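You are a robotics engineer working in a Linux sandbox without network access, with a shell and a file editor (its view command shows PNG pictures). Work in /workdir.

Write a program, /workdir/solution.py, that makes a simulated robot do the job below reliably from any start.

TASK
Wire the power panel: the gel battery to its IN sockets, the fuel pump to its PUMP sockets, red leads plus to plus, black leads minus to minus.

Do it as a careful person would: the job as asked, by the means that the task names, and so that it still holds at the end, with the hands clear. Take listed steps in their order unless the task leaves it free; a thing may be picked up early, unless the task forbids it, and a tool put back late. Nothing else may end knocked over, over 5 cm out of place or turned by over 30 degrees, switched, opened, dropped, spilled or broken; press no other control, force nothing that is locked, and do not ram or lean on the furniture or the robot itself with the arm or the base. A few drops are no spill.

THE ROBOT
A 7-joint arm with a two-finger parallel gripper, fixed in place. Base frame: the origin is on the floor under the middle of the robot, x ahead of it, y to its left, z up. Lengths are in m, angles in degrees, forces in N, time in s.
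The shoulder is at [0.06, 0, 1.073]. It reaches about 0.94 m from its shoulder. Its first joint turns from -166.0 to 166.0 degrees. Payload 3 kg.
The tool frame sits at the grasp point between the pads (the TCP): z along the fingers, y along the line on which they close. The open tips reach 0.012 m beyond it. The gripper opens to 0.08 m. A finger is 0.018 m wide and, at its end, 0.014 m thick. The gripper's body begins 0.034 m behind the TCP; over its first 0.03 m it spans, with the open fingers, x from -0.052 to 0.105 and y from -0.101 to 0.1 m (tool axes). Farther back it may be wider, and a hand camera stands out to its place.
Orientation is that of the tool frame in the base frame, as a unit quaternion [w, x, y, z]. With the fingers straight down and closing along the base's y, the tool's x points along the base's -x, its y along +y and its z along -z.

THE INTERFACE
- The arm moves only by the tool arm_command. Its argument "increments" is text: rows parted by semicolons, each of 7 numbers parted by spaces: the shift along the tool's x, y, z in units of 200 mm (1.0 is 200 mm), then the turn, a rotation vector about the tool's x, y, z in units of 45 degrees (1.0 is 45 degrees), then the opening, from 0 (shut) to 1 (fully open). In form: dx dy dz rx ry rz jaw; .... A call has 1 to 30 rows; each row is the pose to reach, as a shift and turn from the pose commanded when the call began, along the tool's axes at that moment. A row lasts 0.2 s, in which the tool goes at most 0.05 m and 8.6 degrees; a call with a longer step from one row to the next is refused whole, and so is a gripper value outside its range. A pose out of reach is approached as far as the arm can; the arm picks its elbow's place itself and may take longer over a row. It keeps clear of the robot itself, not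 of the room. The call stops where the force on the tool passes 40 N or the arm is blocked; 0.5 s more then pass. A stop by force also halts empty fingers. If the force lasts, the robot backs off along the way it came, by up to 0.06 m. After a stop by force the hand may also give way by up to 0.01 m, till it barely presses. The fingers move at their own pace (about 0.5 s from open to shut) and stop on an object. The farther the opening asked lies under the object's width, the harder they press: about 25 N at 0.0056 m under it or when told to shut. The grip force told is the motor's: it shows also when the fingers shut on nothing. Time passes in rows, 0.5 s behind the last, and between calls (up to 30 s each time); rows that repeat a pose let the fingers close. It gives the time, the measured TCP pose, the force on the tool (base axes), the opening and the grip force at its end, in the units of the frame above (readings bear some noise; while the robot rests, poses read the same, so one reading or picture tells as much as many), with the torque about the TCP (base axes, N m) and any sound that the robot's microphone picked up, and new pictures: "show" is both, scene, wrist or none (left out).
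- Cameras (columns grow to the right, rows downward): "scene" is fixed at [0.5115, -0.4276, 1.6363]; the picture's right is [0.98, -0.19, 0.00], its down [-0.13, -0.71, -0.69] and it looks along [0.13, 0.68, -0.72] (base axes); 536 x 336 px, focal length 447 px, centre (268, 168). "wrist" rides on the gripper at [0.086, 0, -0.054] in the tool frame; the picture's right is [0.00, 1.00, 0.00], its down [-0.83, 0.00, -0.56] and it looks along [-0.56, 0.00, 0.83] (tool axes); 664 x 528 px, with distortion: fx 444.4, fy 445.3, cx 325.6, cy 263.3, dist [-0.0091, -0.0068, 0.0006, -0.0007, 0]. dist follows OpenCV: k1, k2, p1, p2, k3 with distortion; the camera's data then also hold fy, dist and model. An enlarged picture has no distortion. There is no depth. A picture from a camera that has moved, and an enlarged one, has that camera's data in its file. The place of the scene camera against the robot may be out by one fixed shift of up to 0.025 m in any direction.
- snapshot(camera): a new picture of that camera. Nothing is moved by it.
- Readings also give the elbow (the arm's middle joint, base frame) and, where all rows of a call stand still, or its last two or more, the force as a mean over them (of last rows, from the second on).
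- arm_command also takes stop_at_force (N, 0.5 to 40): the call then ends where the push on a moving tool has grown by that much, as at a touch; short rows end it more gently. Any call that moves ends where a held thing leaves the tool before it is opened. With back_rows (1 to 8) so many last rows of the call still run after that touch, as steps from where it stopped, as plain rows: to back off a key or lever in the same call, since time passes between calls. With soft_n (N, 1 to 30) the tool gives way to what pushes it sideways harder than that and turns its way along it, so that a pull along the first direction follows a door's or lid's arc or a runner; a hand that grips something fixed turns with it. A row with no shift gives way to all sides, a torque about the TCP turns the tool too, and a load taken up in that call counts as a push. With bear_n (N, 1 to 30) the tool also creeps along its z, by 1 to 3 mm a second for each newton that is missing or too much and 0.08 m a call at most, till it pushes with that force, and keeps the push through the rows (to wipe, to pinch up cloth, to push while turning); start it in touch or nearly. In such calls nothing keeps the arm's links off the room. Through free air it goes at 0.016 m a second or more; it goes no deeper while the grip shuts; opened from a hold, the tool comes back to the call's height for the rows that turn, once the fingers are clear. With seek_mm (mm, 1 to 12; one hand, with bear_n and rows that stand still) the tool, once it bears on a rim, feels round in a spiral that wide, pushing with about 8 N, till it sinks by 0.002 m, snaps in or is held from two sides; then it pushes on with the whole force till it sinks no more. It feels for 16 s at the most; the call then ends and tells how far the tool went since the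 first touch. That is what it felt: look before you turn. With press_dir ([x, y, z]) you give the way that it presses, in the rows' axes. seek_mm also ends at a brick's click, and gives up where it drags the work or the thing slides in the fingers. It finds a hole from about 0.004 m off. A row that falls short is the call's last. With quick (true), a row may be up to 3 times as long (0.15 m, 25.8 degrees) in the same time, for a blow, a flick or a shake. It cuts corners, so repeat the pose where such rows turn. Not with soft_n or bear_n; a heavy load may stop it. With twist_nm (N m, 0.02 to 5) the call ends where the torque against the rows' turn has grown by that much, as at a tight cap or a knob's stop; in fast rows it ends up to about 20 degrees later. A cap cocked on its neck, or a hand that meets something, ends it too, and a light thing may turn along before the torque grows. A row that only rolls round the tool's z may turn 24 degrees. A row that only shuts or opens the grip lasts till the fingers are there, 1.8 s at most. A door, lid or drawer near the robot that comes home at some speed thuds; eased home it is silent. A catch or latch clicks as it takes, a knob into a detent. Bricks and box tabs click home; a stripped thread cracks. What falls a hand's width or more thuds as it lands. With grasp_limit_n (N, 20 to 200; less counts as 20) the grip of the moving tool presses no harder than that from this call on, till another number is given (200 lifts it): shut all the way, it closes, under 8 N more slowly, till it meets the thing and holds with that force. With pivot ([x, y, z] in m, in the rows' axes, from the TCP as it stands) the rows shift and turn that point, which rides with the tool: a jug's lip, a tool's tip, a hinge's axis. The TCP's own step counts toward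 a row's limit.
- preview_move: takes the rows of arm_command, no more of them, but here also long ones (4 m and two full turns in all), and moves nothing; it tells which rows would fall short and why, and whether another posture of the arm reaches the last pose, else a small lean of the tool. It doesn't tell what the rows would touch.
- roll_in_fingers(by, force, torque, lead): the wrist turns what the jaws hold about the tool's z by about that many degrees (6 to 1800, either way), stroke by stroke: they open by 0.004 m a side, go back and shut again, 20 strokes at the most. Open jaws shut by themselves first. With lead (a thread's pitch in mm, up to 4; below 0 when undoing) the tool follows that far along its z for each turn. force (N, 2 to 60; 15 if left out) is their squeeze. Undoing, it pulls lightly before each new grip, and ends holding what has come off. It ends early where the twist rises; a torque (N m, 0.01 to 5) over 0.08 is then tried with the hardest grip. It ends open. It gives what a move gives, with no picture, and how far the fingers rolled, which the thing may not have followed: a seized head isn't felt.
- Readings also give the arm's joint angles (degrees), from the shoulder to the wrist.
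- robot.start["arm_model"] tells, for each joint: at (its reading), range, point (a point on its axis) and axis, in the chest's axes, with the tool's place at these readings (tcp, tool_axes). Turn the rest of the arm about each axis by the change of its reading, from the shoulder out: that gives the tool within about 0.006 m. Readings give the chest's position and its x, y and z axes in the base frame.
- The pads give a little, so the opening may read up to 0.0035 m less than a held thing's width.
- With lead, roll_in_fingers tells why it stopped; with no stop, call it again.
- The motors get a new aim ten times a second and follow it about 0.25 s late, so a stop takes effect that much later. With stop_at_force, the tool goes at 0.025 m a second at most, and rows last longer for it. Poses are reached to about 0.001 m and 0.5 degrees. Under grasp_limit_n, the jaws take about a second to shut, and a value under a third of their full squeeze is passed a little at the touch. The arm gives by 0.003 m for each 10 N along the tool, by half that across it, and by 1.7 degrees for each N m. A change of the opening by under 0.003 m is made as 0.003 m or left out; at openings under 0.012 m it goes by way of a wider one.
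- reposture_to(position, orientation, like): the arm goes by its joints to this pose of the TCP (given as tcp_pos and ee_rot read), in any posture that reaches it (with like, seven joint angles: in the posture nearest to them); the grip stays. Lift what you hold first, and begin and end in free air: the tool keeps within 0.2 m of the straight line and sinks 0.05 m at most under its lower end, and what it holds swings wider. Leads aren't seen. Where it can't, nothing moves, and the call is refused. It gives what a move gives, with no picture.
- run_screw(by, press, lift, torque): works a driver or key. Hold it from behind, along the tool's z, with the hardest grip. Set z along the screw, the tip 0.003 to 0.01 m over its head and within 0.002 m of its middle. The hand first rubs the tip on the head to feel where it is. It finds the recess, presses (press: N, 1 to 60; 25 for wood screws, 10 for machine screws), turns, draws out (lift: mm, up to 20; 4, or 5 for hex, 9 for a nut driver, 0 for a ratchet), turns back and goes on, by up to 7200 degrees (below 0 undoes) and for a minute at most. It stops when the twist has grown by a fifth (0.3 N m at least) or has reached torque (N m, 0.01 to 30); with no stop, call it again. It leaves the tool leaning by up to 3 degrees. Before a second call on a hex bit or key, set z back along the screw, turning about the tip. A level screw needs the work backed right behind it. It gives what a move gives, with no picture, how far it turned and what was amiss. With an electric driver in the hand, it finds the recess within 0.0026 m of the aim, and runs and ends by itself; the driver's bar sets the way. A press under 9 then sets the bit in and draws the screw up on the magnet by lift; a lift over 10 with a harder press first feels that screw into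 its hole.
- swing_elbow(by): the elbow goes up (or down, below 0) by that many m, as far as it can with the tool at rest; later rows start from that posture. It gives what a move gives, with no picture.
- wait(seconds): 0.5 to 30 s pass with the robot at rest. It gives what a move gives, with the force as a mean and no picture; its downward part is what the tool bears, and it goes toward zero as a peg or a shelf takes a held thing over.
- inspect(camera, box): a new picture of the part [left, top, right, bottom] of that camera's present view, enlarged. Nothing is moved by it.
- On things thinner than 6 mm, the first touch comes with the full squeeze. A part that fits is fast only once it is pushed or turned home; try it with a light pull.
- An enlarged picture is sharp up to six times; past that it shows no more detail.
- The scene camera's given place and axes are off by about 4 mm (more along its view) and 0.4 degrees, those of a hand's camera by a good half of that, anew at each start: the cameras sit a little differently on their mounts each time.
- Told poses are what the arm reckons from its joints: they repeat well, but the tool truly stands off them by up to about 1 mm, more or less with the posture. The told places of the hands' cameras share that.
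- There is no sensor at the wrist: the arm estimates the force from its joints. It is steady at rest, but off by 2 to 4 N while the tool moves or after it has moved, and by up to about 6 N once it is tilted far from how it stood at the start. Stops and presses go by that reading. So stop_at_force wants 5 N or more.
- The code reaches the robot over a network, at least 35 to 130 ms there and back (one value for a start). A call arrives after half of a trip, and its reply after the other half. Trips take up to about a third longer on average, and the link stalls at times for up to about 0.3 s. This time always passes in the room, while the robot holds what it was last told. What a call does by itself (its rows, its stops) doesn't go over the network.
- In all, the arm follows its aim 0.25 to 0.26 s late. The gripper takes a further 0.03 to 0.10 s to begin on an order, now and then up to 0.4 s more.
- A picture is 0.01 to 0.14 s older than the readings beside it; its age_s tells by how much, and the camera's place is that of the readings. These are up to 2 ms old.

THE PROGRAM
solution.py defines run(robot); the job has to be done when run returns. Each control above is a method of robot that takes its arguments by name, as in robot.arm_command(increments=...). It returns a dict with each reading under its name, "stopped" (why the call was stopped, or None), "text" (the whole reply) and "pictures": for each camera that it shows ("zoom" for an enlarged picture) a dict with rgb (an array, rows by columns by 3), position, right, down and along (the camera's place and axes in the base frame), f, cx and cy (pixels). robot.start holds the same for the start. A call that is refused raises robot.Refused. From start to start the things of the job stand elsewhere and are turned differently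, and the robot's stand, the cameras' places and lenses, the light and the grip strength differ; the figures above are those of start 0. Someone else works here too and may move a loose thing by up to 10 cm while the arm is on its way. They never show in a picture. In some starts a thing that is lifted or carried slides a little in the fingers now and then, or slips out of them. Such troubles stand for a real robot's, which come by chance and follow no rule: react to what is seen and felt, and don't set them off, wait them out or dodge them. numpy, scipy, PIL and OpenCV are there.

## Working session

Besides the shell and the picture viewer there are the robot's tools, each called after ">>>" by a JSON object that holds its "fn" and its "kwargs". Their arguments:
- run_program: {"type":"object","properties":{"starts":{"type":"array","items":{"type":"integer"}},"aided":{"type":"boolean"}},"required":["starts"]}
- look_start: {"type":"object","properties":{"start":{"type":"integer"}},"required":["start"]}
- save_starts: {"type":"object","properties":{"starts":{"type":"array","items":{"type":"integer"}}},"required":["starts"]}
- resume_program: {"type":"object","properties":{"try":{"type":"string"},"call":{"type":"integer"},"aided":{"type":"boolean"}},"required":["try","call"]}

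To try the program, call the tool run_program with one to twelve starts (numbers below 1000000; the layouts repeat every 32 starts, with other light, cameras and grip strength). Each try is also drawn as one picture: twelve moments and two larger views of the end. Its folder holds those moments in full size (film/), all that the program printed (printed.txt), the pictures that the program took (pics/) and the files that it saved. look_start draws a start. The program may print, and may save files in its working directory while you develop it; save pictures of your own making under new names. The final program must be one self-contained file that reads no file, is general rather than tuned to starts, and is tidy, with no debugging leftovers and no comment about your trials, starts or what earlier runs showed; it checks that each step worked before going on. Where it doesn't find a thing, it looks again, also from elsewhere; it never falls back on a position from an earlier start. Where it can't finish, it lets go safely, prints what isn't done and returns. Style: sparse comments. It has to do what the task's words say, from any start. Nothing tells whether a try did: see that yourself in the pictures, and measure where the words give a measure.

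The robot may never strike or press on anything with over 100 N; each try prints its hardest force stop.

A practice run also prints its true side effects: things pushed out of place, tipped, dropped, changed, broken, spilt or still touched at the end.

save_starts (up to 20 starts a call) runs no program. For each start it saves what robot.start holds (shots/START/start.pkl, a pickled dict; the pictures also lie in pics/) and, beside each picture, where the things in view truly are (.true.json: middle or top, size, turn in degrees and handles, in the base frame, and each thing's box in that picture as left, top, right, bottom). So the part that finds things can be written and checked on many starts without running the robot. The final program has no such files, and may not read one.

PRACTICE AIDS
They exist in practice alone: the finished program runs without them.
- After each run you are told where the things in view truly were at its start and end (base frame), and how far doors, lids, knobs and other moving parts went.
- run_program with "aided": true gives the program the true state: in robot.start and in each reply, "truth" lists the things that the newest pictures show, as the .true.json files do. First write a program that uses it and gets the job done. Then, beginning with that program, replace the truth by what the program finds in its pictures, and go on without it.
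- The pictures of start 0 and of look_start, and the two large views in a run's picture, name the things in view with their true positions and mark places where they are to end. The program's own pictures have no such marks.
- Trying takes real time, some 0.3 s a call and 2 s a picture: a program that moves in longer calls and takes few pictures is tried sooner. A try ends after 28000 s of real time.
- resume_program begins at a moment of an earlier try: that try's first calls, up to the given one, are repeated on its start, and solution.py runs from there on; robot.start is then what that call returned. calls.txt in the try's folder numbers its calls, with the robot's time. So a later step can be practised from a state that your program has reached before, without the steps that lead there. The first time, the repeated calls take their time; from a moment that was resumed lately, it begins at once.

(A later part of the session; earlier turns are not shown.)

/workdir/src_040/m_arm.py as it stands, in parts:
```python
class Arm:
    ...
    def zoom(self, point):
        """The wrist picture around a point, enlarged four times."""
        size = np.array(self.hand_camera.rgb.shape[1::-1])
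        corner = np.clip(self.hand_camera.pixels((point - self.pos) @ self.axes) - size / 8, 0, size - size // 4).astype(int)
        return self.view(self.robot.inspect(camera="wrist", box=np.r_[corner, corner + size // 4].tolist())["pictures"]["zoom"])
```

View /workdir/v/a.png

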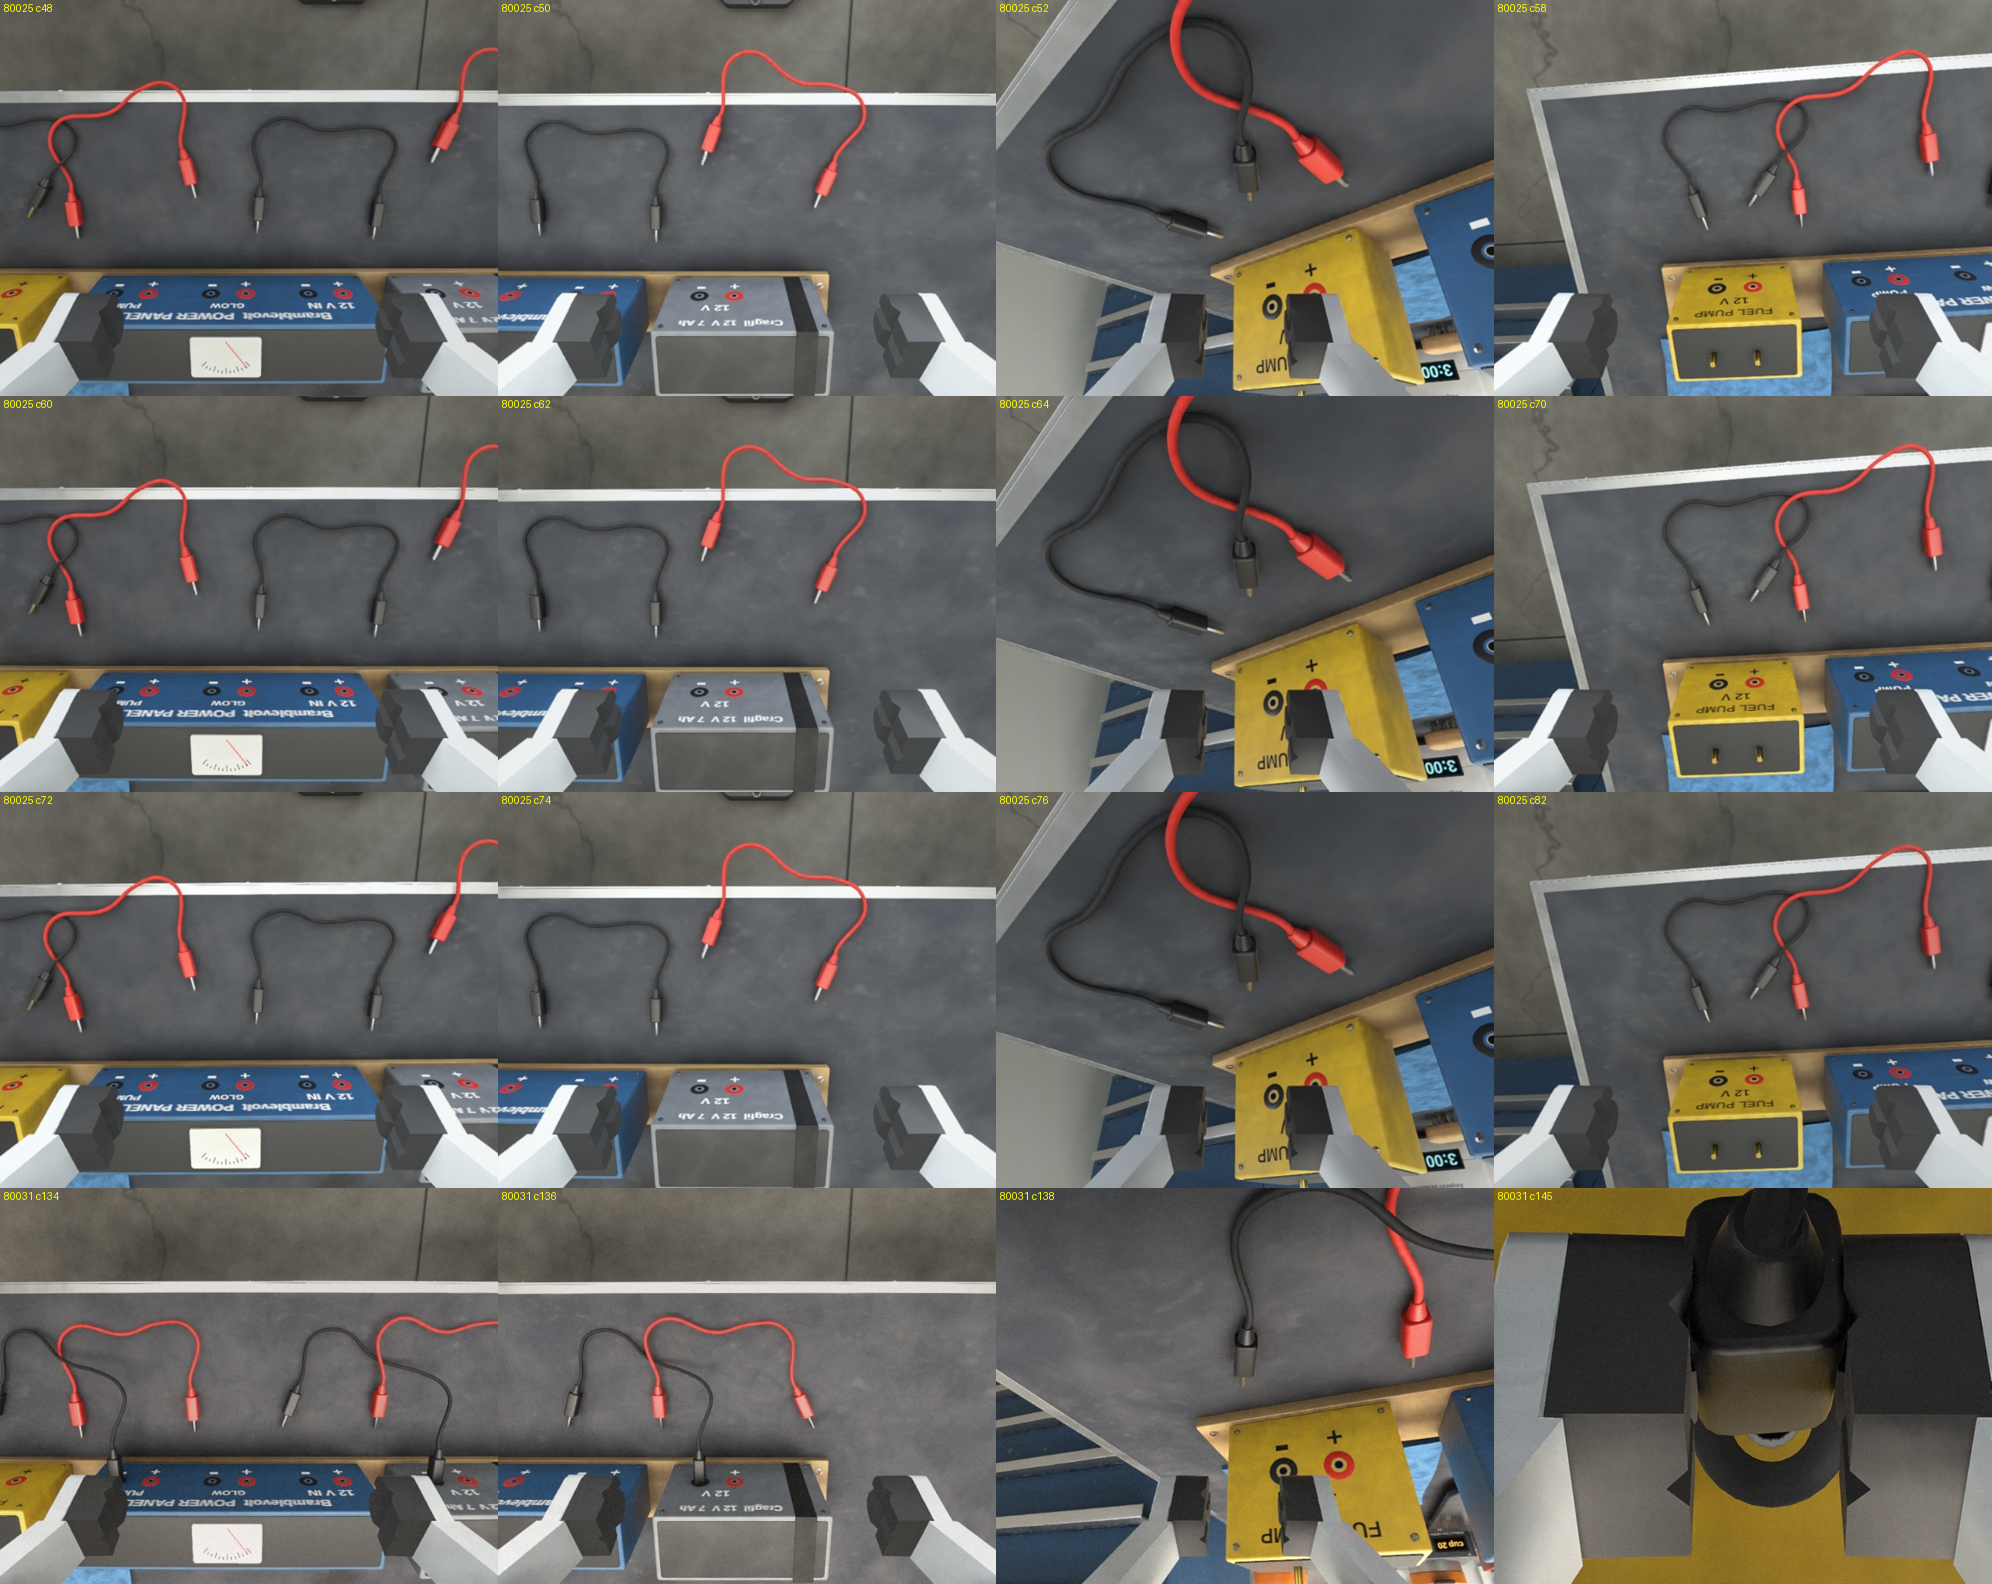

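```bash
cd /workdir && cat > solution.py <<'P'
def run(robot):
    print(robot.start["text"][:900])
P
```

```text
(no output)
```

>>> {"fn": "resume_program", "kwargs": {"try": "041_start80025", "call": 54}}

```text
start 80025: the program ran to its end; ended at 91 s after 0 calls; force stops 0; side effects: none; picture: runs/042_start80025/film.png
truly, at the start (base frame, m): red lead middle [0.369, 0.379, 0.821]; red plug middle [0.414, 0.467, 0.826], turned -66.0 degrees; red plug middle [0.465, 0.354, 0.826], turned -66.0 degrees; black lead middle [0.547, 0.273, 0.822]; black plug middle [0.563, 0.371, 0.826], turned -48.0 degrees; black plug middle [0.645, 0.278, 0.826], turned -48.0 degrees; red lead middle [0.67, 0.105, 0.824]; red plug middle [0.667, 0.202, 0.826], turned -35.0 degrees; red plug middle [0.768, 0.131, 0.826], turned -39.0 degrees; black lead middle [0.746, 0.002, 0.822]; black plug middle [0.789, 0.087, 0.826], turned -69.0 degrees; black plug middle [0.848, -0.033, 0.826], turned -75.0 degrees
truly, at the end (base frame, m): red lead middle [0.369, 0.379, 0.821]; red plug middle [0.414, 0.467, 0.826], turned -66.0 degrees; red plug middle [0.465, 0.354, 0.826], turned -66.0 degrees; black lead middle [0.547, 0.273, 0.822]; black plug middle [0.563, 0.371, 0.826], turned -48.0 degrees; black plug middle [0.645, 0.278, 0.826], turned -48.0 degrees; red lead middle [0.682, 0.112, 0.823]; red plug middle [0.667, 0.202, 0.826], turned -33.0 degrees; red plug middle [0.786, 0.147, 0.826], turned -39.0 degrees; black lead middle [0.771, 0.045, 0.823]; black plug middle [0.798, 0.104, 0.826], turned -80.0 degrees; black plug middle [0.855, 0.075, 0.826], turned -30.0 degrees; shop rag middle [1.011, 0.28, 0.823], its own corners [[0.867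, 0.275, 0.823], [1.01, 0.139, 0.823], [1.147, 0.282, 0.824], [1.005, 0.418, 0.823]], 100% lying open; bench scale middle [0.951, 0.506, 0.829], turned -45.0 degrees
truly, parts that move: bench scale tare button slides from 0 (shut) to 2 (open) mm: -0 at the start, -0 to -0 on the way, -0 at the end
time: 91.4
tcp_pos: [0.7836, 0.0998, 0.8452]
ee_rot: [0.185, -0.036, 0.982, 0.011]
contact_force: [-2.2, 0.7, -0.5]
moment: [-0.09, -0.17, -0.11]
opening: 0.0243
grip_force: 0.0
joint angles: [24.4, 43.1, -16.8, 99.3, 25.9, 19.3, -13.2]
elbow: [0.3189, 0.0912, 1.2498]
joints allow a turn about the tool's z of: [150.0, -250.0]
chest position: [0.0001, -0.0002, 1.0729]
chest axes: [[1.0, 0.0, 0.0], [0.0, 1.0, 0.0], [0.0, 0.0, 1.0]]
stopped in row 9: the force on the tool changed by as much as was asked; the commanded pose now lies on the row's line, as far along as the tool got
```

```bash
cd /workdir && cp final_040.py solution.py && md5sum solution.py
```

```text
2f54773e17f880184e5df6303f33c120  solution.py
```

>>> {"fn": "run_program", "kwargs": {"starts": [80032,80033,80034,80035,80036,80037,80038,80039,80041,80072]}}

```text
start 80032: the program ran to its end; ended at 647 s after 350 calls; force stops 0; side effects: none; picture: runs/043_start80032/film.png
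truly, at the start (base frame, m): red lead middle [0.329, 0.375, 0.822]; red plug middle [0.369, 0.465, 0.826], turned -63.0 degrees; red plug middle [0.425, 0.354, 0.826], turned -63.0 degrees; black lead middle [0.492, 0.216, 0.824]; black plug middle [0.497, 0.314, 0.826], turned -42.0 degrees; black plug middle [0.59, 0.232, 0.826], turned -42.0 degrees; red lead middle [0.573, 0.175, 0.822]; red plug middle [0.586, 0.273, 0.826], turned -46.0 degrees; red plug middle [0.672, 0.183, 0.826], turned -46.0 degrees; black lead middle [0.747, -0.057, 0.822]; black plug middle [0.755, 0.041, 0.826], turned -43.0 degrees; black plug middle [0.845, -0.044, 0.826], turned -43.0 degrees
truly, at the end (base frame, m): red lead middle [0.497, 0.335, 0.862]; red plug middle [0.508, 0.433, 0.868], turned -45.0 degrees; red plug middle [0.596, 0.344, 0.868], turned -45.0 degrees; black lead middle [0.521, 0.311, 0.859]; black plug middle [0.532, 0.409, 0.868], turned -45.0 degrees; black plug middle [0.62, 0.32, 0.868], turned -45.0 degrees; red lead middle [0.725, 0.108, 0.862]; red plug middle [0.73, 0.21, 0.868], turned -45.0 degrees; red plug middle [0.826, 0.114, 0.868], turned -45.0 degrees; black lead middle [0.748, 0.085, 0.859]; black plug middle [0.754, 0.186, 0.868], turned -45.0 degrees; black plug middle [0.85, 0.09, 0.868], turned -44.0 degrees
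truly, parts that move: bench scale tare button slides from 0 (shut) to 2 (open) mm: -0 at the start, -0 to -0 on the way, -0 at the end
Done: the battery is wired to IN and the fuel pump to PUMP.

start 80033: the program ran to its end; ended at 670 s after 354 calls; force stops 0; side effects: none; picture: runs/043_start80033/film.png
truly, at the start (base frame, m): red lead middle [0.252, 0.368, 0.822]; red plug middle [0.299, 0.455, 0.826], turned -67.0 degrees; red plug middle [0.347, 0.34, 0.826], turned -67.0 degrees; black lead middle [0.518, 0.148, 0.822]; black plug middle [0.526, 0.246, 0.826], turned -43.0 degrees; black plug middle [0.616, 0.161, 0.826], turned -43.0 degrees; red lead middle [0.534, 0.078, 0.822]; red plug middle [0.536, 0.177, 0.826], turned -40.0 degrees; red plug middle [0.631, 0.097, 0.826], turned -40.0 degrees; black lead middle [0.79, -0.041, 0.822]; black plug middle [0.758, 0.052, 0.826], turned -20.0 degrees; black plug middle [0.874, 0.01, 0.826], turned -20.0 degrees
truly, at the end (base frame, m): red lead middle [0.427, 0.334, 0.862]; red plug middle [0.437, 0.433, 0.868], turned -45.0 degrees; red plug middle [0.525, 0.345, 0.868], turned -45.0 degrees; black lead middle [0.451, 0.311, 0.858]; black plug middle [0.461, 0.409, 0.868], turned -45.0 degrees; black plug middle [0.549, 0.32, 0.868], turned -45.0 degrees; red lead middle [0.655, 0.109, 0.858]; red plug middle [0.66, 0.21, 0.868], turned -89.0 degrees; red plug middle [0.755, 0.115, 0.868], turned -45.0 degrees; black lead middle [0.678, 0.085, 0.859]; black plug middle [0.684, 0.186, 0.868], turned -45.0 degrees; black plug middle [0.779, 0.091, 0.868], turned -45.0 degrees
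truly, parts that move: bench scale tare button slides from 0 (shut) to 2 (open) mm: -0 at the start, -0 to -0 on the way, -0 at the end; degreaser spray trigger turns from 0 (shut) to 20 (open) degrees: -0 at the start, -0 to -0 on the way, -0 at the end
Done: the battery is wired to IN and the fuel pump to PUMP.

start 80034: the program ran to its end; ended at 404 s after 224 calls; force stops 0; side effects: none; picture: runs/043_start80034/film.png
truly, at the start (base frame, m): red lead middle [0.35, 0.422, 0.822]; red plug middle [0.403, 0.505, 0.826], turned -71.0 degrees; red plug middle [0.443, 0.388, 0.826], turned -71.0 degrees; black lead middle [0.506, 0.299, 0.822]; black plug middle [0.526, 0.396, 0.826], turned -50.0 degrees; black plug middle [0.605, 0.3, 0.826], turned -50.0 degrees; red lead middle [0.624, 0.163, 0.822]; red plug middle [0.645, 0.26, 0.826], turned -52.0 degrees; red plug middle [0.722, 0.163, 0.826], turned -52.0 degrees; black lead middle [0.793, 0.035, 0.822]; black plug middle [0.782, 0.133, 0.826], turned -33.0 degrees; black plug middle [0.887, 0.066, 0.826], turned -33.0 degrees
truly, at the end (base frame, m): red lead middle [0.497, 0.403, 0.861]; red plug middle [0.508, 0.503, 0.868], turned -45.0 degrees; red plug middle [0.596, 0.415, 0.868], turned -45.0 degrees; black lead middle [0.522, 0.383, 0.86]; black plug middle [0.532, 0.479, 0.868], turned -45.0 degrees; black plug middle [0.62, 0.391, 0.868], turned -45.0 degrees; red lead middle [0.721, 0.18, 0.86]; red plug middle [0.73, 0.281, 0.868], turned -45.0 degrees; red plug middle [0.826, 0.185, 0.868], turned -45.0 degrees; black lead middle [0.75, 0.156, 0.86]; black plug middle [0.754, 0.257, 0.868], turned -45.0 degrees; black plug middle [0.85, 0.161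, 0.868], turned -45.0 degrees
truly, parts that move: bench scale tare button slides from 0 (shut) to 2 (open) mm: -0 at the start, -0 to -0 on the way, -0 at the end; degreaser spray trigger turns from 0 (shut) to 20 (open) degrees: -0 at the start, -0 to -0 on the way, -0 at the end
Done: the battery is wired to IN and the fuel pump to PUMP.

start 80035: the program ran to its end; ended at 420 s after 227 calls; force stops 0; side effects: none; picture: runs/043_start80035/film.png
truly, at the start (base frame, m): red lead middle [0.221, 0.359, 0.819]; red plug middle [0.216, 0.458, 0.826], turned -36.0 degrees; red plug middle [0.316, 0.385, 0.826], turned -36.0 degrees; black lead middle [0.477, 0.183, 0.823]; black plug middle [0.494, 0.28, 0.826], turned -49.0 degrees; black plug middle [0.575, 0.186, 0.826], turned -48.0 degrees; red lead middle [0.512, 0.149, 0.824]; red plug middle [0.517, 0.248, 0.826], turned -41.0 degrees; red plug middle [0.61, 0.165, 0.826], turned -42.0 degrees; black lead middle [0.651, -0.005, 0.822]; black plug middle [0.607, 0.083, 0.826], turned -12.0 degrees; black plug middle [0.728, 0.056, 0.826], turned -12.0 degrees
truly, at the end (base frame, m): red lead middle [0.391, 0.37, 0.86]; red plug middle [0.401, 0.468, 0.868], turned -45.0 degrees; red plug middle [0.49, 0.38, 0.868], turned -45.0 degrees; black lead middle [0.421, 0.339, 0.845]; black plug middle [0.425, 0.444, 0.868], turned -45.0 degrees; black plug middle [0.514, 0.356, 0.868], turned -45.0 degrees; red lead middle [0.606, 0.168, 0.86]; red plug middle [0.624, 0.246, 0.868], turned -45.0 degrees; red plug middle [0.72, 0.15, 0.868], turned -46.0 degrees; black lead middle [0.643, 0.12, 0.86]; black plug middle [0.648, 0.221, 0.868], turned -45.0 degrees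; black plug middle [0.744, 0.126, 0.868], turned -45.0 degrees
truly, parts that move: bench scale tare button slides from 0 (shut) to 2 (open) mm: -0 at the start, -0 to -0 on the way, -0 at the end
Done: the battery is wired to IN and the fuel pump to PUMP.

start 80036: the program ran to its end; ended at 399 s after 226 calls; force stops 0; side effects: none; picture: runs/043_start80036/film.png
truly, at the start (base frame, m): red lead middle [0.351, 0.32, 0.821]; red plug middle [0.331, 0.417, 0.826], turned -27.0 degrees; red plug middle [0.441, 0.361, 0.826], turned -27.0 degrees; black lead middle [0.491, 0.251, 0.822]; black plug middle [0.498, 0.349, 0.826], turned -43.0 degrees; black plug middle [0.589, 0.265, 0.826], turned -43.0 degrees; red lead middle [0.607, 0.101, 0.822]; red plug middle [0.644, 0.192, 0.826], turned -61.0 degrees; red plug middle [0.705, 0.084, 0.826], turned -61.0 degrees; black lead middle [0.76, -0.038, 0.822]; black plug middle [0.8, 0.052, 0.826], turned -63.0 degrees; black plug middle [0.857, -0.058, 0.826], turned -63.0 degrees
truly, at the end (base frame, m): red lead middle [0.497, 0.332, 0.861]; red plug middle [0.508, 0.433, 0.868], turned -45.0 degrees; red plug middle [0.596, 0.344, 0.868], turned -45.0 degrees; black lead middle [0.522, 0.311, 0.86]; black plug middle [0.532, 0.409, 0.868], turned -45.0 degrees; black plug middle [0.62, 0.32, 0.868], turned -45.0 degrees; red lead middle [0.723, 0.107, 0.861]; red plug middle [0.73, 0.21, 0.868], turned -45.0 degrees; red plug middle [0.826, 0.114, 0.868], turned -45.0 degrees; black lead middle [0.751, 0.085, 0.86]; black plug middle [0.754, 0.186, 0.868], turned -45.0 degrees; black plug middle [0.85, 0.09, 0.868], turned -45.0 degrees
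truly, parts that move: bench scale tare button slides from 0 (shut) to 2 (open) mm: -0 at the start, -0 to -0 on the way, -0 at the end
Done: the battery is wired to IN and the fuel pump to PUMP.

start 80037: the program ran to its end; ended at 491 s after 255 calls; force stops 0; side effects: none; picture: runs/043_start80037/film.png
truly, at the start (base frame, m): red lead middle [0.282, 0.456, 0.822]; red plug middle [0.299, 0.553, 0.826], turned -49.0 degrees; red plug middle [0.38, 0.459, 0.826], turned -49.0 degrees; black lead middle [0.395, 0.298, 0.822]; black plug middle [0.398, 0.397, 0.826], turned -41.0 degrees; black plug middle [0.492, 0.316, 0.826], turned -41.0 degrees; red lead middle [0.436, 0.272, 0.824]; red plug middle [0.457, 0.368, 0.826], turned -52.0 degrees; red plug middle [0.534, 0.271, 0.826], turned -52.0 degrees; black lead middle [0.543, 0.104, 0.819]; black plug middle [0.574, 0.198, 0.826], turned -57.0 degrees; black plug middle [0.642, 0.094, 0.826], turned -57.0 degrees
truly, at the end (base frame, m): red lead middle [0.392, 0.441, 0.859]; red plug middle [0.402, 0.539, 0.868], turned -45.0 degrees; red plug middle [0.49, 0.45, 0.868], turned -45.0 degrees; black lead middle [0.416, 0.416, 0.861]; black plug middle [0.426, 0.515, 0.868], turned -45.0 degrees; black plug middle [0.514, 0.426, 0.868], turned -45.0 degrees; red lead middle [0.619, 0.215, 0.859]; red plug middle [0.624, 0.316, 0.868], turned -45.0 degrees; red plug middle [0.72, 0.221, 0.868], turned -45.0 degrees; black lead middle [0.643, 0.191, 0.862]; black plug middle [0.648, 0.292, 0.868], turned -45.0 degrees; black plug middle [0.744, 0.197, 0.868], turned -45.0 degrees
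truly, parts that move: bench scale tare button slides from 0 (shut) to 2 (open) mm: -0 at the start, -0 to -0 on the way, -0 at the end
Done: the battery is wired to IN and the fuel pump to PUMP.

start 80038: the program ran to its end; ended at 446 s after 238 calls; force stops 0; side effects: none; picture: runs/043_start80038/film.png
truly, at the start (base frame, m): red lead middle [0.341, 0.463, 0.822]; red plug middle [0.375, 0.556, 0.826], turned -59.0 degrees; red plug middle [0.439, 0.45, 0.826], turned -59.0 degrees; black lead middle [0.491, 0.277, 0.822]; black plug middle [0.524, 0.371, 0.826], turned -59.0 degrees; black plug middle [0.59, 0.259, 0.826], turned -61.0 degrees; red lead middle [0.608, 0.234, 0.824]; red plug middle [0.618, 0.318, 0.826], turned -49.0 degrees; red plug middle [0.712, 0.258, 0.826], turned -45.0 degrees; black lead middle [0.662, 0.157, 0.822]; black plug middle [0.667, 0.256, 0.826], turned -41.0 degrees; black plug middle [0.759, 0.174, 0.826], turned -41.0 degrees
truly, at the end (base frame, m): red lead middle [0.462, 0.441, 0.86]; red plug middle [0.472, 0.539, 0.868], turned -45.0 degrees; red plug middle [0.561, 0.451, 0.868], turned -45.0 degrees; black lead middle [0.487, 0.417, 0.857]; black plug middle [0.496, 0.515, 0.868], turned -45.0 degrees; black plug middle [0.585, 0.427, 0.868], turned -45.0 degrees; red lead middle [0.69, 0.216, 0.859]; red plug middle [0.695, 0.316, 0.868], turned -45.0 degrees; red plug middle [0.79, 0.221, 0.868], turned -45.0 degrees; black lead middle [0.714, 0.189, 0.861]; black plug middle [0.719, 0.292, 0.868], turned -45.0 degrees; black plug middle [0.814, 0.197, 0.868], turned -45.0 degrees
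truly, parts that move: bench scale tare button slides from 0 (shut) to 2 (open) mm: -0 at the start, -0 to -0 on the way, -0 at the end
Done: the battery is wired to IN and the fuel pump to PUMP.

start 80039: the program ran to its end; ended at 404 s after 219 calls; force stops 0; side effects: none; picture: runs/043_start80039/film.png
truly, at the start (base frame, m): red lead middle [0.398, 0.402, 0.823]; red plug middle [0.424, 0.499, 0.826], turned -51.0 degrees; red plug middle [0.493, 0.402, 0.826], turned -50.0 degrees; black lead middle [0.474, 0.352, 0.822]; black plug middle [0.461, 0.452, 0.826], turned -30.0 degrees; black plug middle [0.562, 0.385, 0.826], turned -27.0 degrees; red lead middle [0.608, 0.219, 0.822]; red plug middle [0.601, 0.318, 0.826], turned -35.0 degrees; red plug middle [0.703, 0.248, 0.826], turned -35.0 degrees; black lead middle [0.654, 0.087, 0.821]; black plug middle [0.694, 0.177, 0.826], turned -63.0 degrees; black plug middle [0.75, 0.066, 0.826], turned -63.0 degrees
truly, at the end (base frame, m): red lead middle [0.463, 0.443, 0.855]; red plug middle [0.472, 0.539, 0.868], turned -45.0 degrees; red plug middle [0.561, 0.45, 0.868], turned -45.0 degrees; black lead middle [0.486, 0.417, 0.86]; black plug middle [0.496, 0.515, 0.868], turned -45.0 degrees; black plug middle [0.585, 0.426, 0.868], turned -45.0 degrees; red lead middle [0.69, 0.215, 0.859]; red plug middle [0.695, 0.316, 0.868], turned -45.0 degrees; red plug middle [0.791, 0.221, 0.868], turned -45.0 degrees; black lead middle [0.715, 0.189, 0.861]; black plug middle [0.719, 0.292, 0.868], turned -45.0 degrees; black plug middle [0.815, 0.196, 0.868], turned -45.0 degrees
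truly, parts that move: bench scale tare button slides from 0 (shut) to 2 (open) mm: -0 at the start, -0 to -0 on the way, -0 at the end
Done: the battery is wired to IN and the fuel pump to PUMP.

start 80041: the program ran to its end; ended at 413 s after 226 calls; force stops 0; side effects: none; picture: runs/043_start80041/film.png
truly, at the start (base frame, m): red lead middle [0.228, 0.336, 0.818]; red plug middle [0.246, 0.433, 0.826], turned -49.0 degrees; red plug middle [0.327, 0.339, 0.826], turned -49.0 degrees; black lead middle [0.378, 0.271, 0.822]; black plug middle [0.381, 0.369, 0.826], turned -40.0 degrees; black plug middle [0.476, 0.289, 0.826], turned -40.0 degrees; red lead middle [0.532, 0.154, 0.822]; red plug middle [0.53, 0.253, 0.826], turned -38.0 degrees; red plug middle [0.628, 0.177, 0.826], turned -38.0 degrees; black lead middle [0.753, -0.022, 0.822]; black plug middle [0.706, 0.065, 0.826], turned -11.0 degrees; black plug middle [0.828, 0.042, 0.826], turned -11.0 degrees
truly, at the end (base frame, m): red lead middle [0.391, 0.37, 0.861]; red plug middle [0.401, 0.468, 0.868], turned -45.0 degrees; red plug middle [0.49, 0.38, 0.868], turned -45.0 degrees; black lead middle [0.416, 0.346, 0.859]; black plug middle [0.425, 0.444, 0.868], turned -45.0 degrees; black plug middle [0.514, 0.356, 0.868], turned -45.0 degrees; red lead middle [0.619, 0.144, 0.859]; red plug middle [0.624, 0.246, 0.868], turned -45.0 degrees; red plug middle [0.72, 0.15, 0.868], turned -45.0 degrees; black lead middle [0.643, 0.12, 0.862]; black plug middle [0.648, 0.221, 0.868], turned -45.0 degrees; black plug middle [0.744, 0.126, 0.868], turned -45.0 degrees
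truly, parts that move: bench scale tare button slides from 0 (shut) to 2 (open) mm: -0 at the start, -0 to -0 on the way, -0 at the end; degreaser spray trigger turns from 0 (shut) to 20 (open) degrees: -0 at the start, -0 to -0 on the way, -0 at the end
Done: the battery is wired to IN and the fuel pump to PUMP.

start 80072: the program ran to its end; ended at 441 s after 237 calls; force stops 0; side effects: none; picture: runs/043_start80072/film.png
truly, at the start (base frame, m): red lead middle [0.395, 0.27, 0.823]; red plug middle [0.407, 0.368, 0.826], turned -46.0 degrees; red plug middle [0.494, 0.279, 0.826], turned -46.0 degrees; black lead middle [0.456, 0.255, 0.822]; black plug middle [0.49, 0.348, 0.826], turned -59.0 degrees; black plug middle [0.554, 0.242, 0.826], turned -59.0 degrees; red lead middle [0.598, 0.16, 0.822]; red plug middle [0.618, 0.257, 0.826], turned -50.0 degrees; red plug middle [0.697, 0.162, 0.826], turned -50.0 degrees; black lead middle [0.769, -0.015, 0.822]; black plug middle [0.778, 0.083, 0.826], turned -44.0 degrees; black plug middle [0.868, -0.003, 0.826], turned -44.0 degrees
truly, at the end (base frame, m): red lead middle [0.498, 0.335, 0.859]; red plug middle [0.507, 0.433, 0.868], turned -45.0 degrees; red plug middle [0.596, 0.345, 0.868], turned -45.0 degrees; black lead middle [0.522, 0.311, 0.861]; black plug middle [0.531, 0.409, 0.868], turned -45.0 degrees; black plug middle [0.62, 0.321, 0.868], turned -45.0 degrees; red lead middle [0.725, 0.109, 0.861]; red plug middle [0.73, 0.21, 0.868], turned -45.0 degrees; red plug middle [0.826, 0.115, 0.868], turned -45.0 degrees; black lead middle [0.749, 0.085, 0.859]; black plug middle [0.754, 0.186, 0.868], turned -45.0 degrees; black plug middle [0.85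, 0.091, 0.868], turned -44.0 degrees
truly, parts that move: bench scale tare button slides from 0 (shut) to 2 (open) mm: -0 at the start, -0 to -0 on the way, -0 at the end
Done: the battery is wired to IN and the fuel pump to PUMP.
```

```bash
cd /workdir && python3 - <<'P'
from PIL import Image, ImageDraw
import glob
ds=sorted(glob.glob('runs/043_*'))
W=Image.new('RGB',(1992,600+792))
for i,d in enumerate(ds):
    im=Image.open(d+'/film.png').convert('RGB').crop((708,770,1206,970))
    ImageDraw.Draw(im).text((4,2),d[-5:],fill='white')
    W.paste(im,(498*(i%4),200*(i//4)))
fs=[f for f in sorted(glob.glob('runs/043_start80033/pics/*wrist.png'))][-3:]
for i,f in enumerate(fs):
    W.paste(Image.open(f).convert('RGB'),(664*i,600))
zs=sorted(glob.glob('runs/043_start80033/pics/*zoom.png'))
for i,f in enumerate(zs[:9]):
    W.paste(Image.open(f).convert('RGB').resize((221,176)),(221*i,1140))
W.save('v/a.png')
for d in ds:
    L=[l.split() for l in open(d+'/calls.txt')]
    L=[l for l in L if l[3]!='reposture_to']
    seg,cur=[],[]
    for l in L:
        if l[3]=='snapshot': seg.append((cur,l[0])); cur=[]
        else: cur.append(l)
    pats=[(''.join('I' if x[3]=='inspect' else 'a' for x in c),n) for c,n in seg]
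    usual={'a','a'*9,'a'*6+'I'+'a'*5,'a'*7+'I'+'a'*5}
    print(d[-5:],'inspects',sum('I' in p for p,_ in pats),'lays',sum(p=='a'*9 for p,_ in pats),'odd',[(p,n) for p,n in pats if p not in usual])
P
```

```text
80032 inspects 8 lays 11 odd []
80033 inspects 8 lays 11 odd []
80034 inspects 8 lays 3 odd [('aa', '167')]
80035 inspects 8 lays 2 odd [('aaaaaaaaaaa', '71')]
80036 inspects 8 lays 3 odd []
80037 inspects 8 lays 5 odd []
80038 inspects 8 lays 4 odd [('aa', '182')]
80039 inspects 8 lays 3 odd []
80041 inspects 8 lays 3 odd []
80072 inspects 8 lays 4 odd []
```

View /workdir/v/a.png

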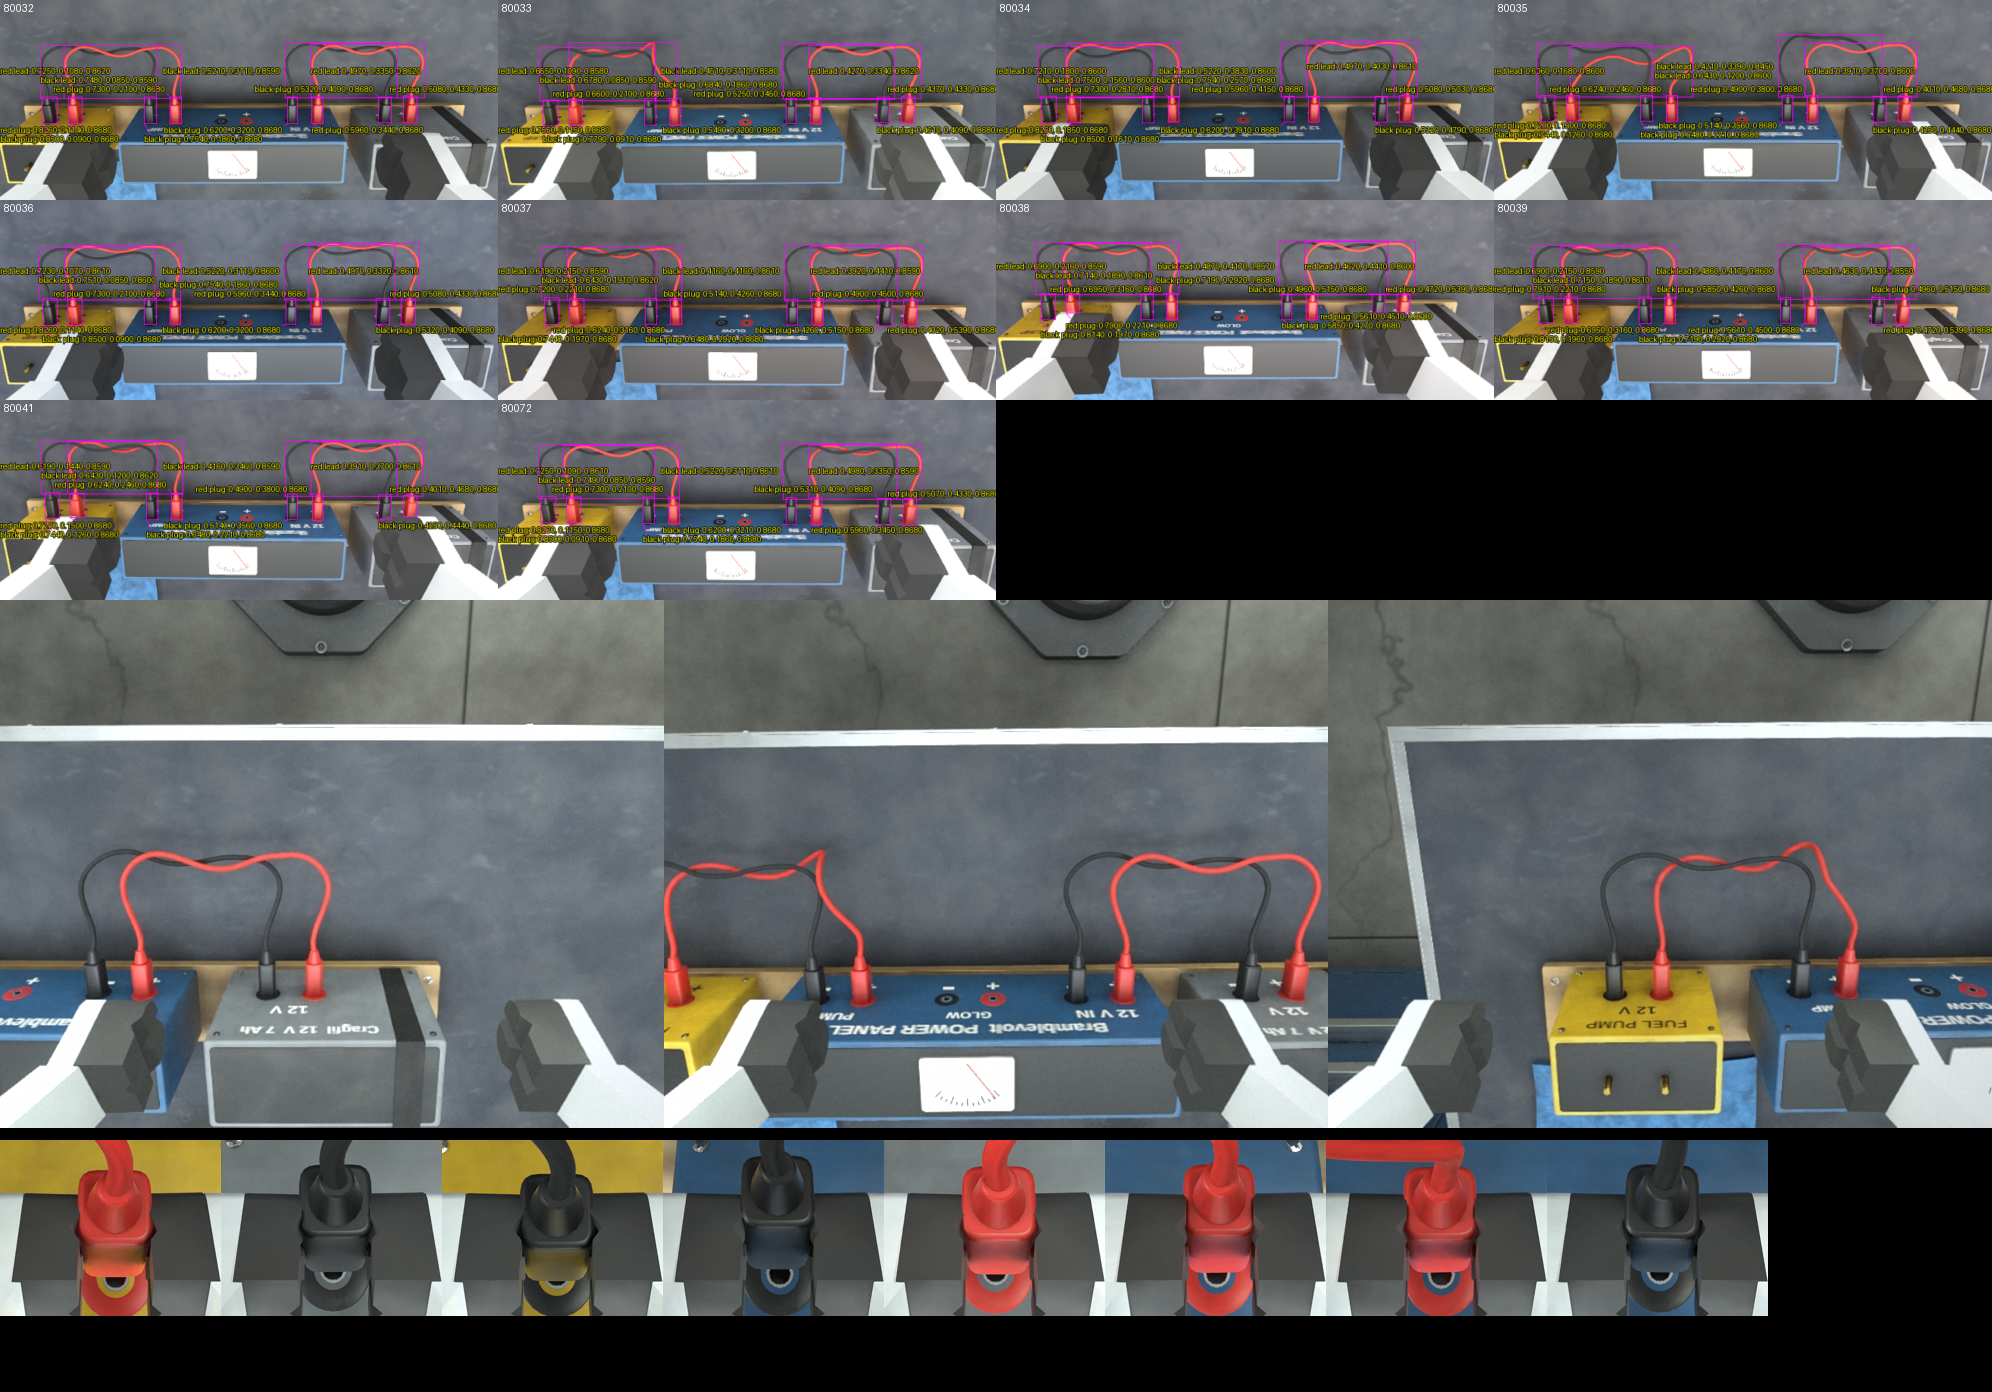

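```bash
cd /workdir && sed -n 57,72p runs/043_start80035/calls.txt | tr '\n' ';'; echo; echo; sed -n 104,118p runs/041_start80027/calls.txt | tr '\n' ';'; echo; echo; sed -n 229,243p runs/041_start80028/calls.txt | tr '\n' ';'; python3 - <<'P'
from PIL import Image, ImageDraw
import glob
def pics(d):
    L=[l.split() for l in open(d+'/calls.txt') if l.split()[3] in('snapshot','inspect')]
    fs=[f for f in sorted(glob.glob(d+'/pics/*.png')) if not f.split('/')[-1].startswith('000')]
    return {int(l[0]):f for l,f in zip(L,fs)}
W=Image.new('RGB',(285*7,227*3))
for r,(d,c) in enumerate((('runs/043_start80035',71),('runs/041_start80027',117),('runs/041_start80028',242))):
    a=pics(d); ks=sorted(a); i=ks.index(c)
    for j,k in enumerate(ks[i-4:i+3]):
        im=Image.open(a[k]).convert('RGB').resize((285,227),Image.LANCZOS); ImageDraw.Draw(im).text((4,2),f"{d[-5:]} c{k}",fill='yellow'); W.paste(im,(285*j,227*r))
W.save('v/a.png')
P
```

```text
57 89.6 s snapshot;58 94.7 s arm_command;59 94.7 s snapshot;60 96.0 s arm_command;61 98.3 s arm_command;62 99.3 s arm_command;63 103.0 s arm_command;64 109.6 s arm_command;65 115.6 s arm_command;66 121.3 s arm_command;67 125.5 s arm_command;68 126.5 s arm_command;69 128.0 s arm_command;70 130.0 s arm_command;71 130.0 s snapshot;72 132.0 s arm_command;

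104 186.1 s snapshot;105 191.6 s arm_command;106 191.7 s snapshot;107 192.9 s arm_command;108 195.3 s arm_command;109 196.2 s arm_command;110 200.0 s arm_command;111 202.4 s arm_command;112 209.0 s arm_command;113 209.7 s arm_command;114 210.7 s arm_command;115 212.7 s arm_command;116 214.6 s arm_command;117 214.7 s snapshot;118 216.5 s reposture_to;

229 447.9 s snapshot;230 452.8 s arm_command;231 452.9 s snapshot;232 454.3 s arm_command;233 456.8 s arm_command;234 457.8 s arm_command;235 461.6 s arm_command;236 465.7 s arm_command;237 472.3 s arm_command;238 473.2 s arm_command;239 474.2 s arm_command;240 476.3 s arm_command;241 478.6 s arm_command;242 478.8 s snapshot;243 480.8 s arm_command;
```

View /workdir/v/a.png

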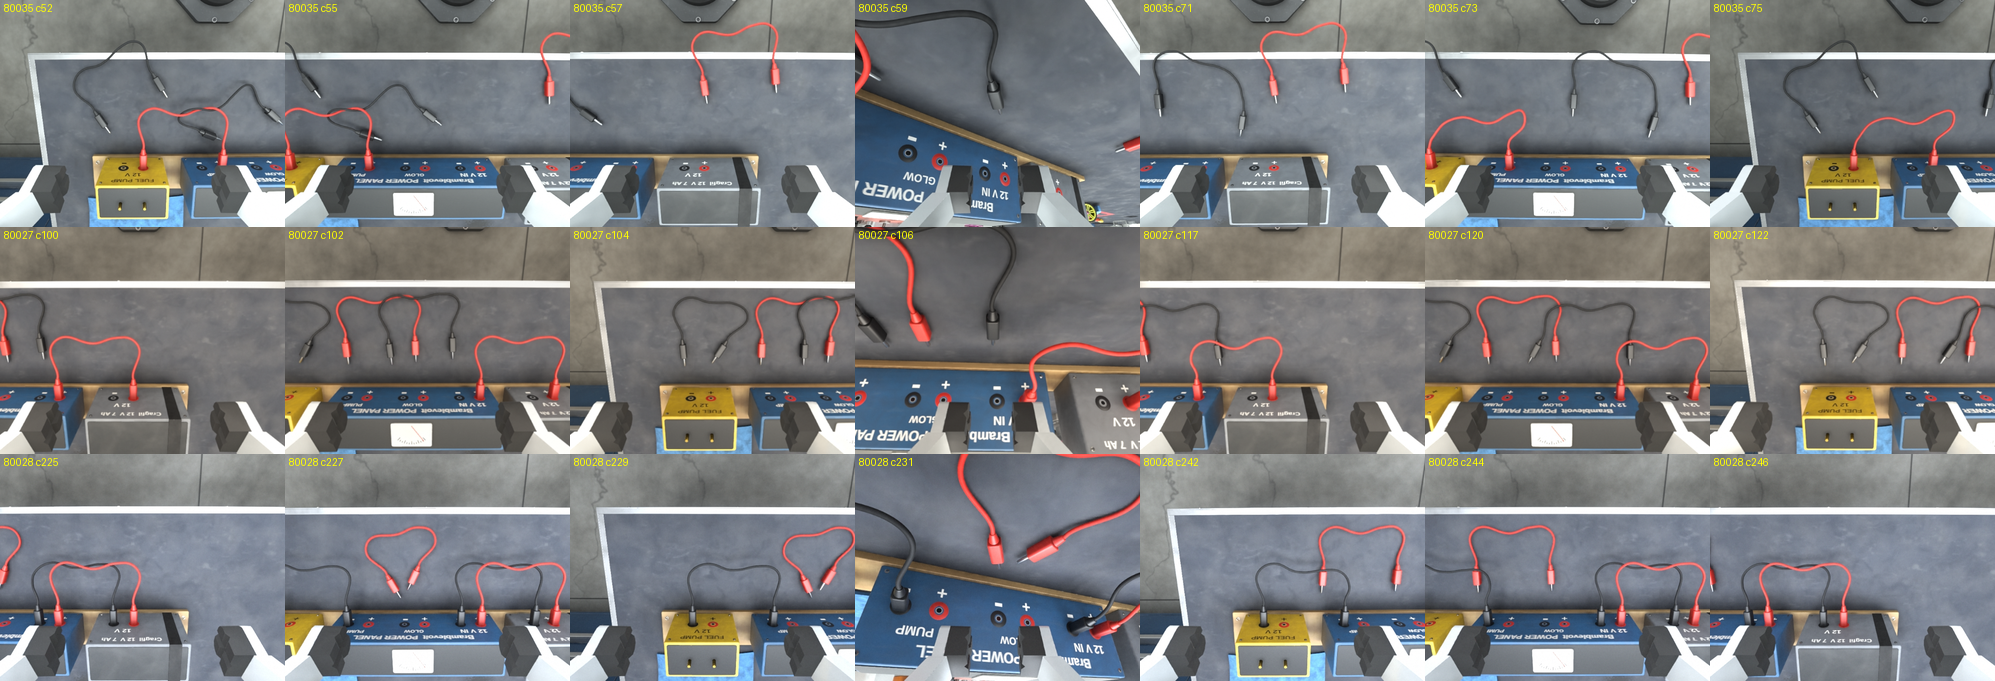

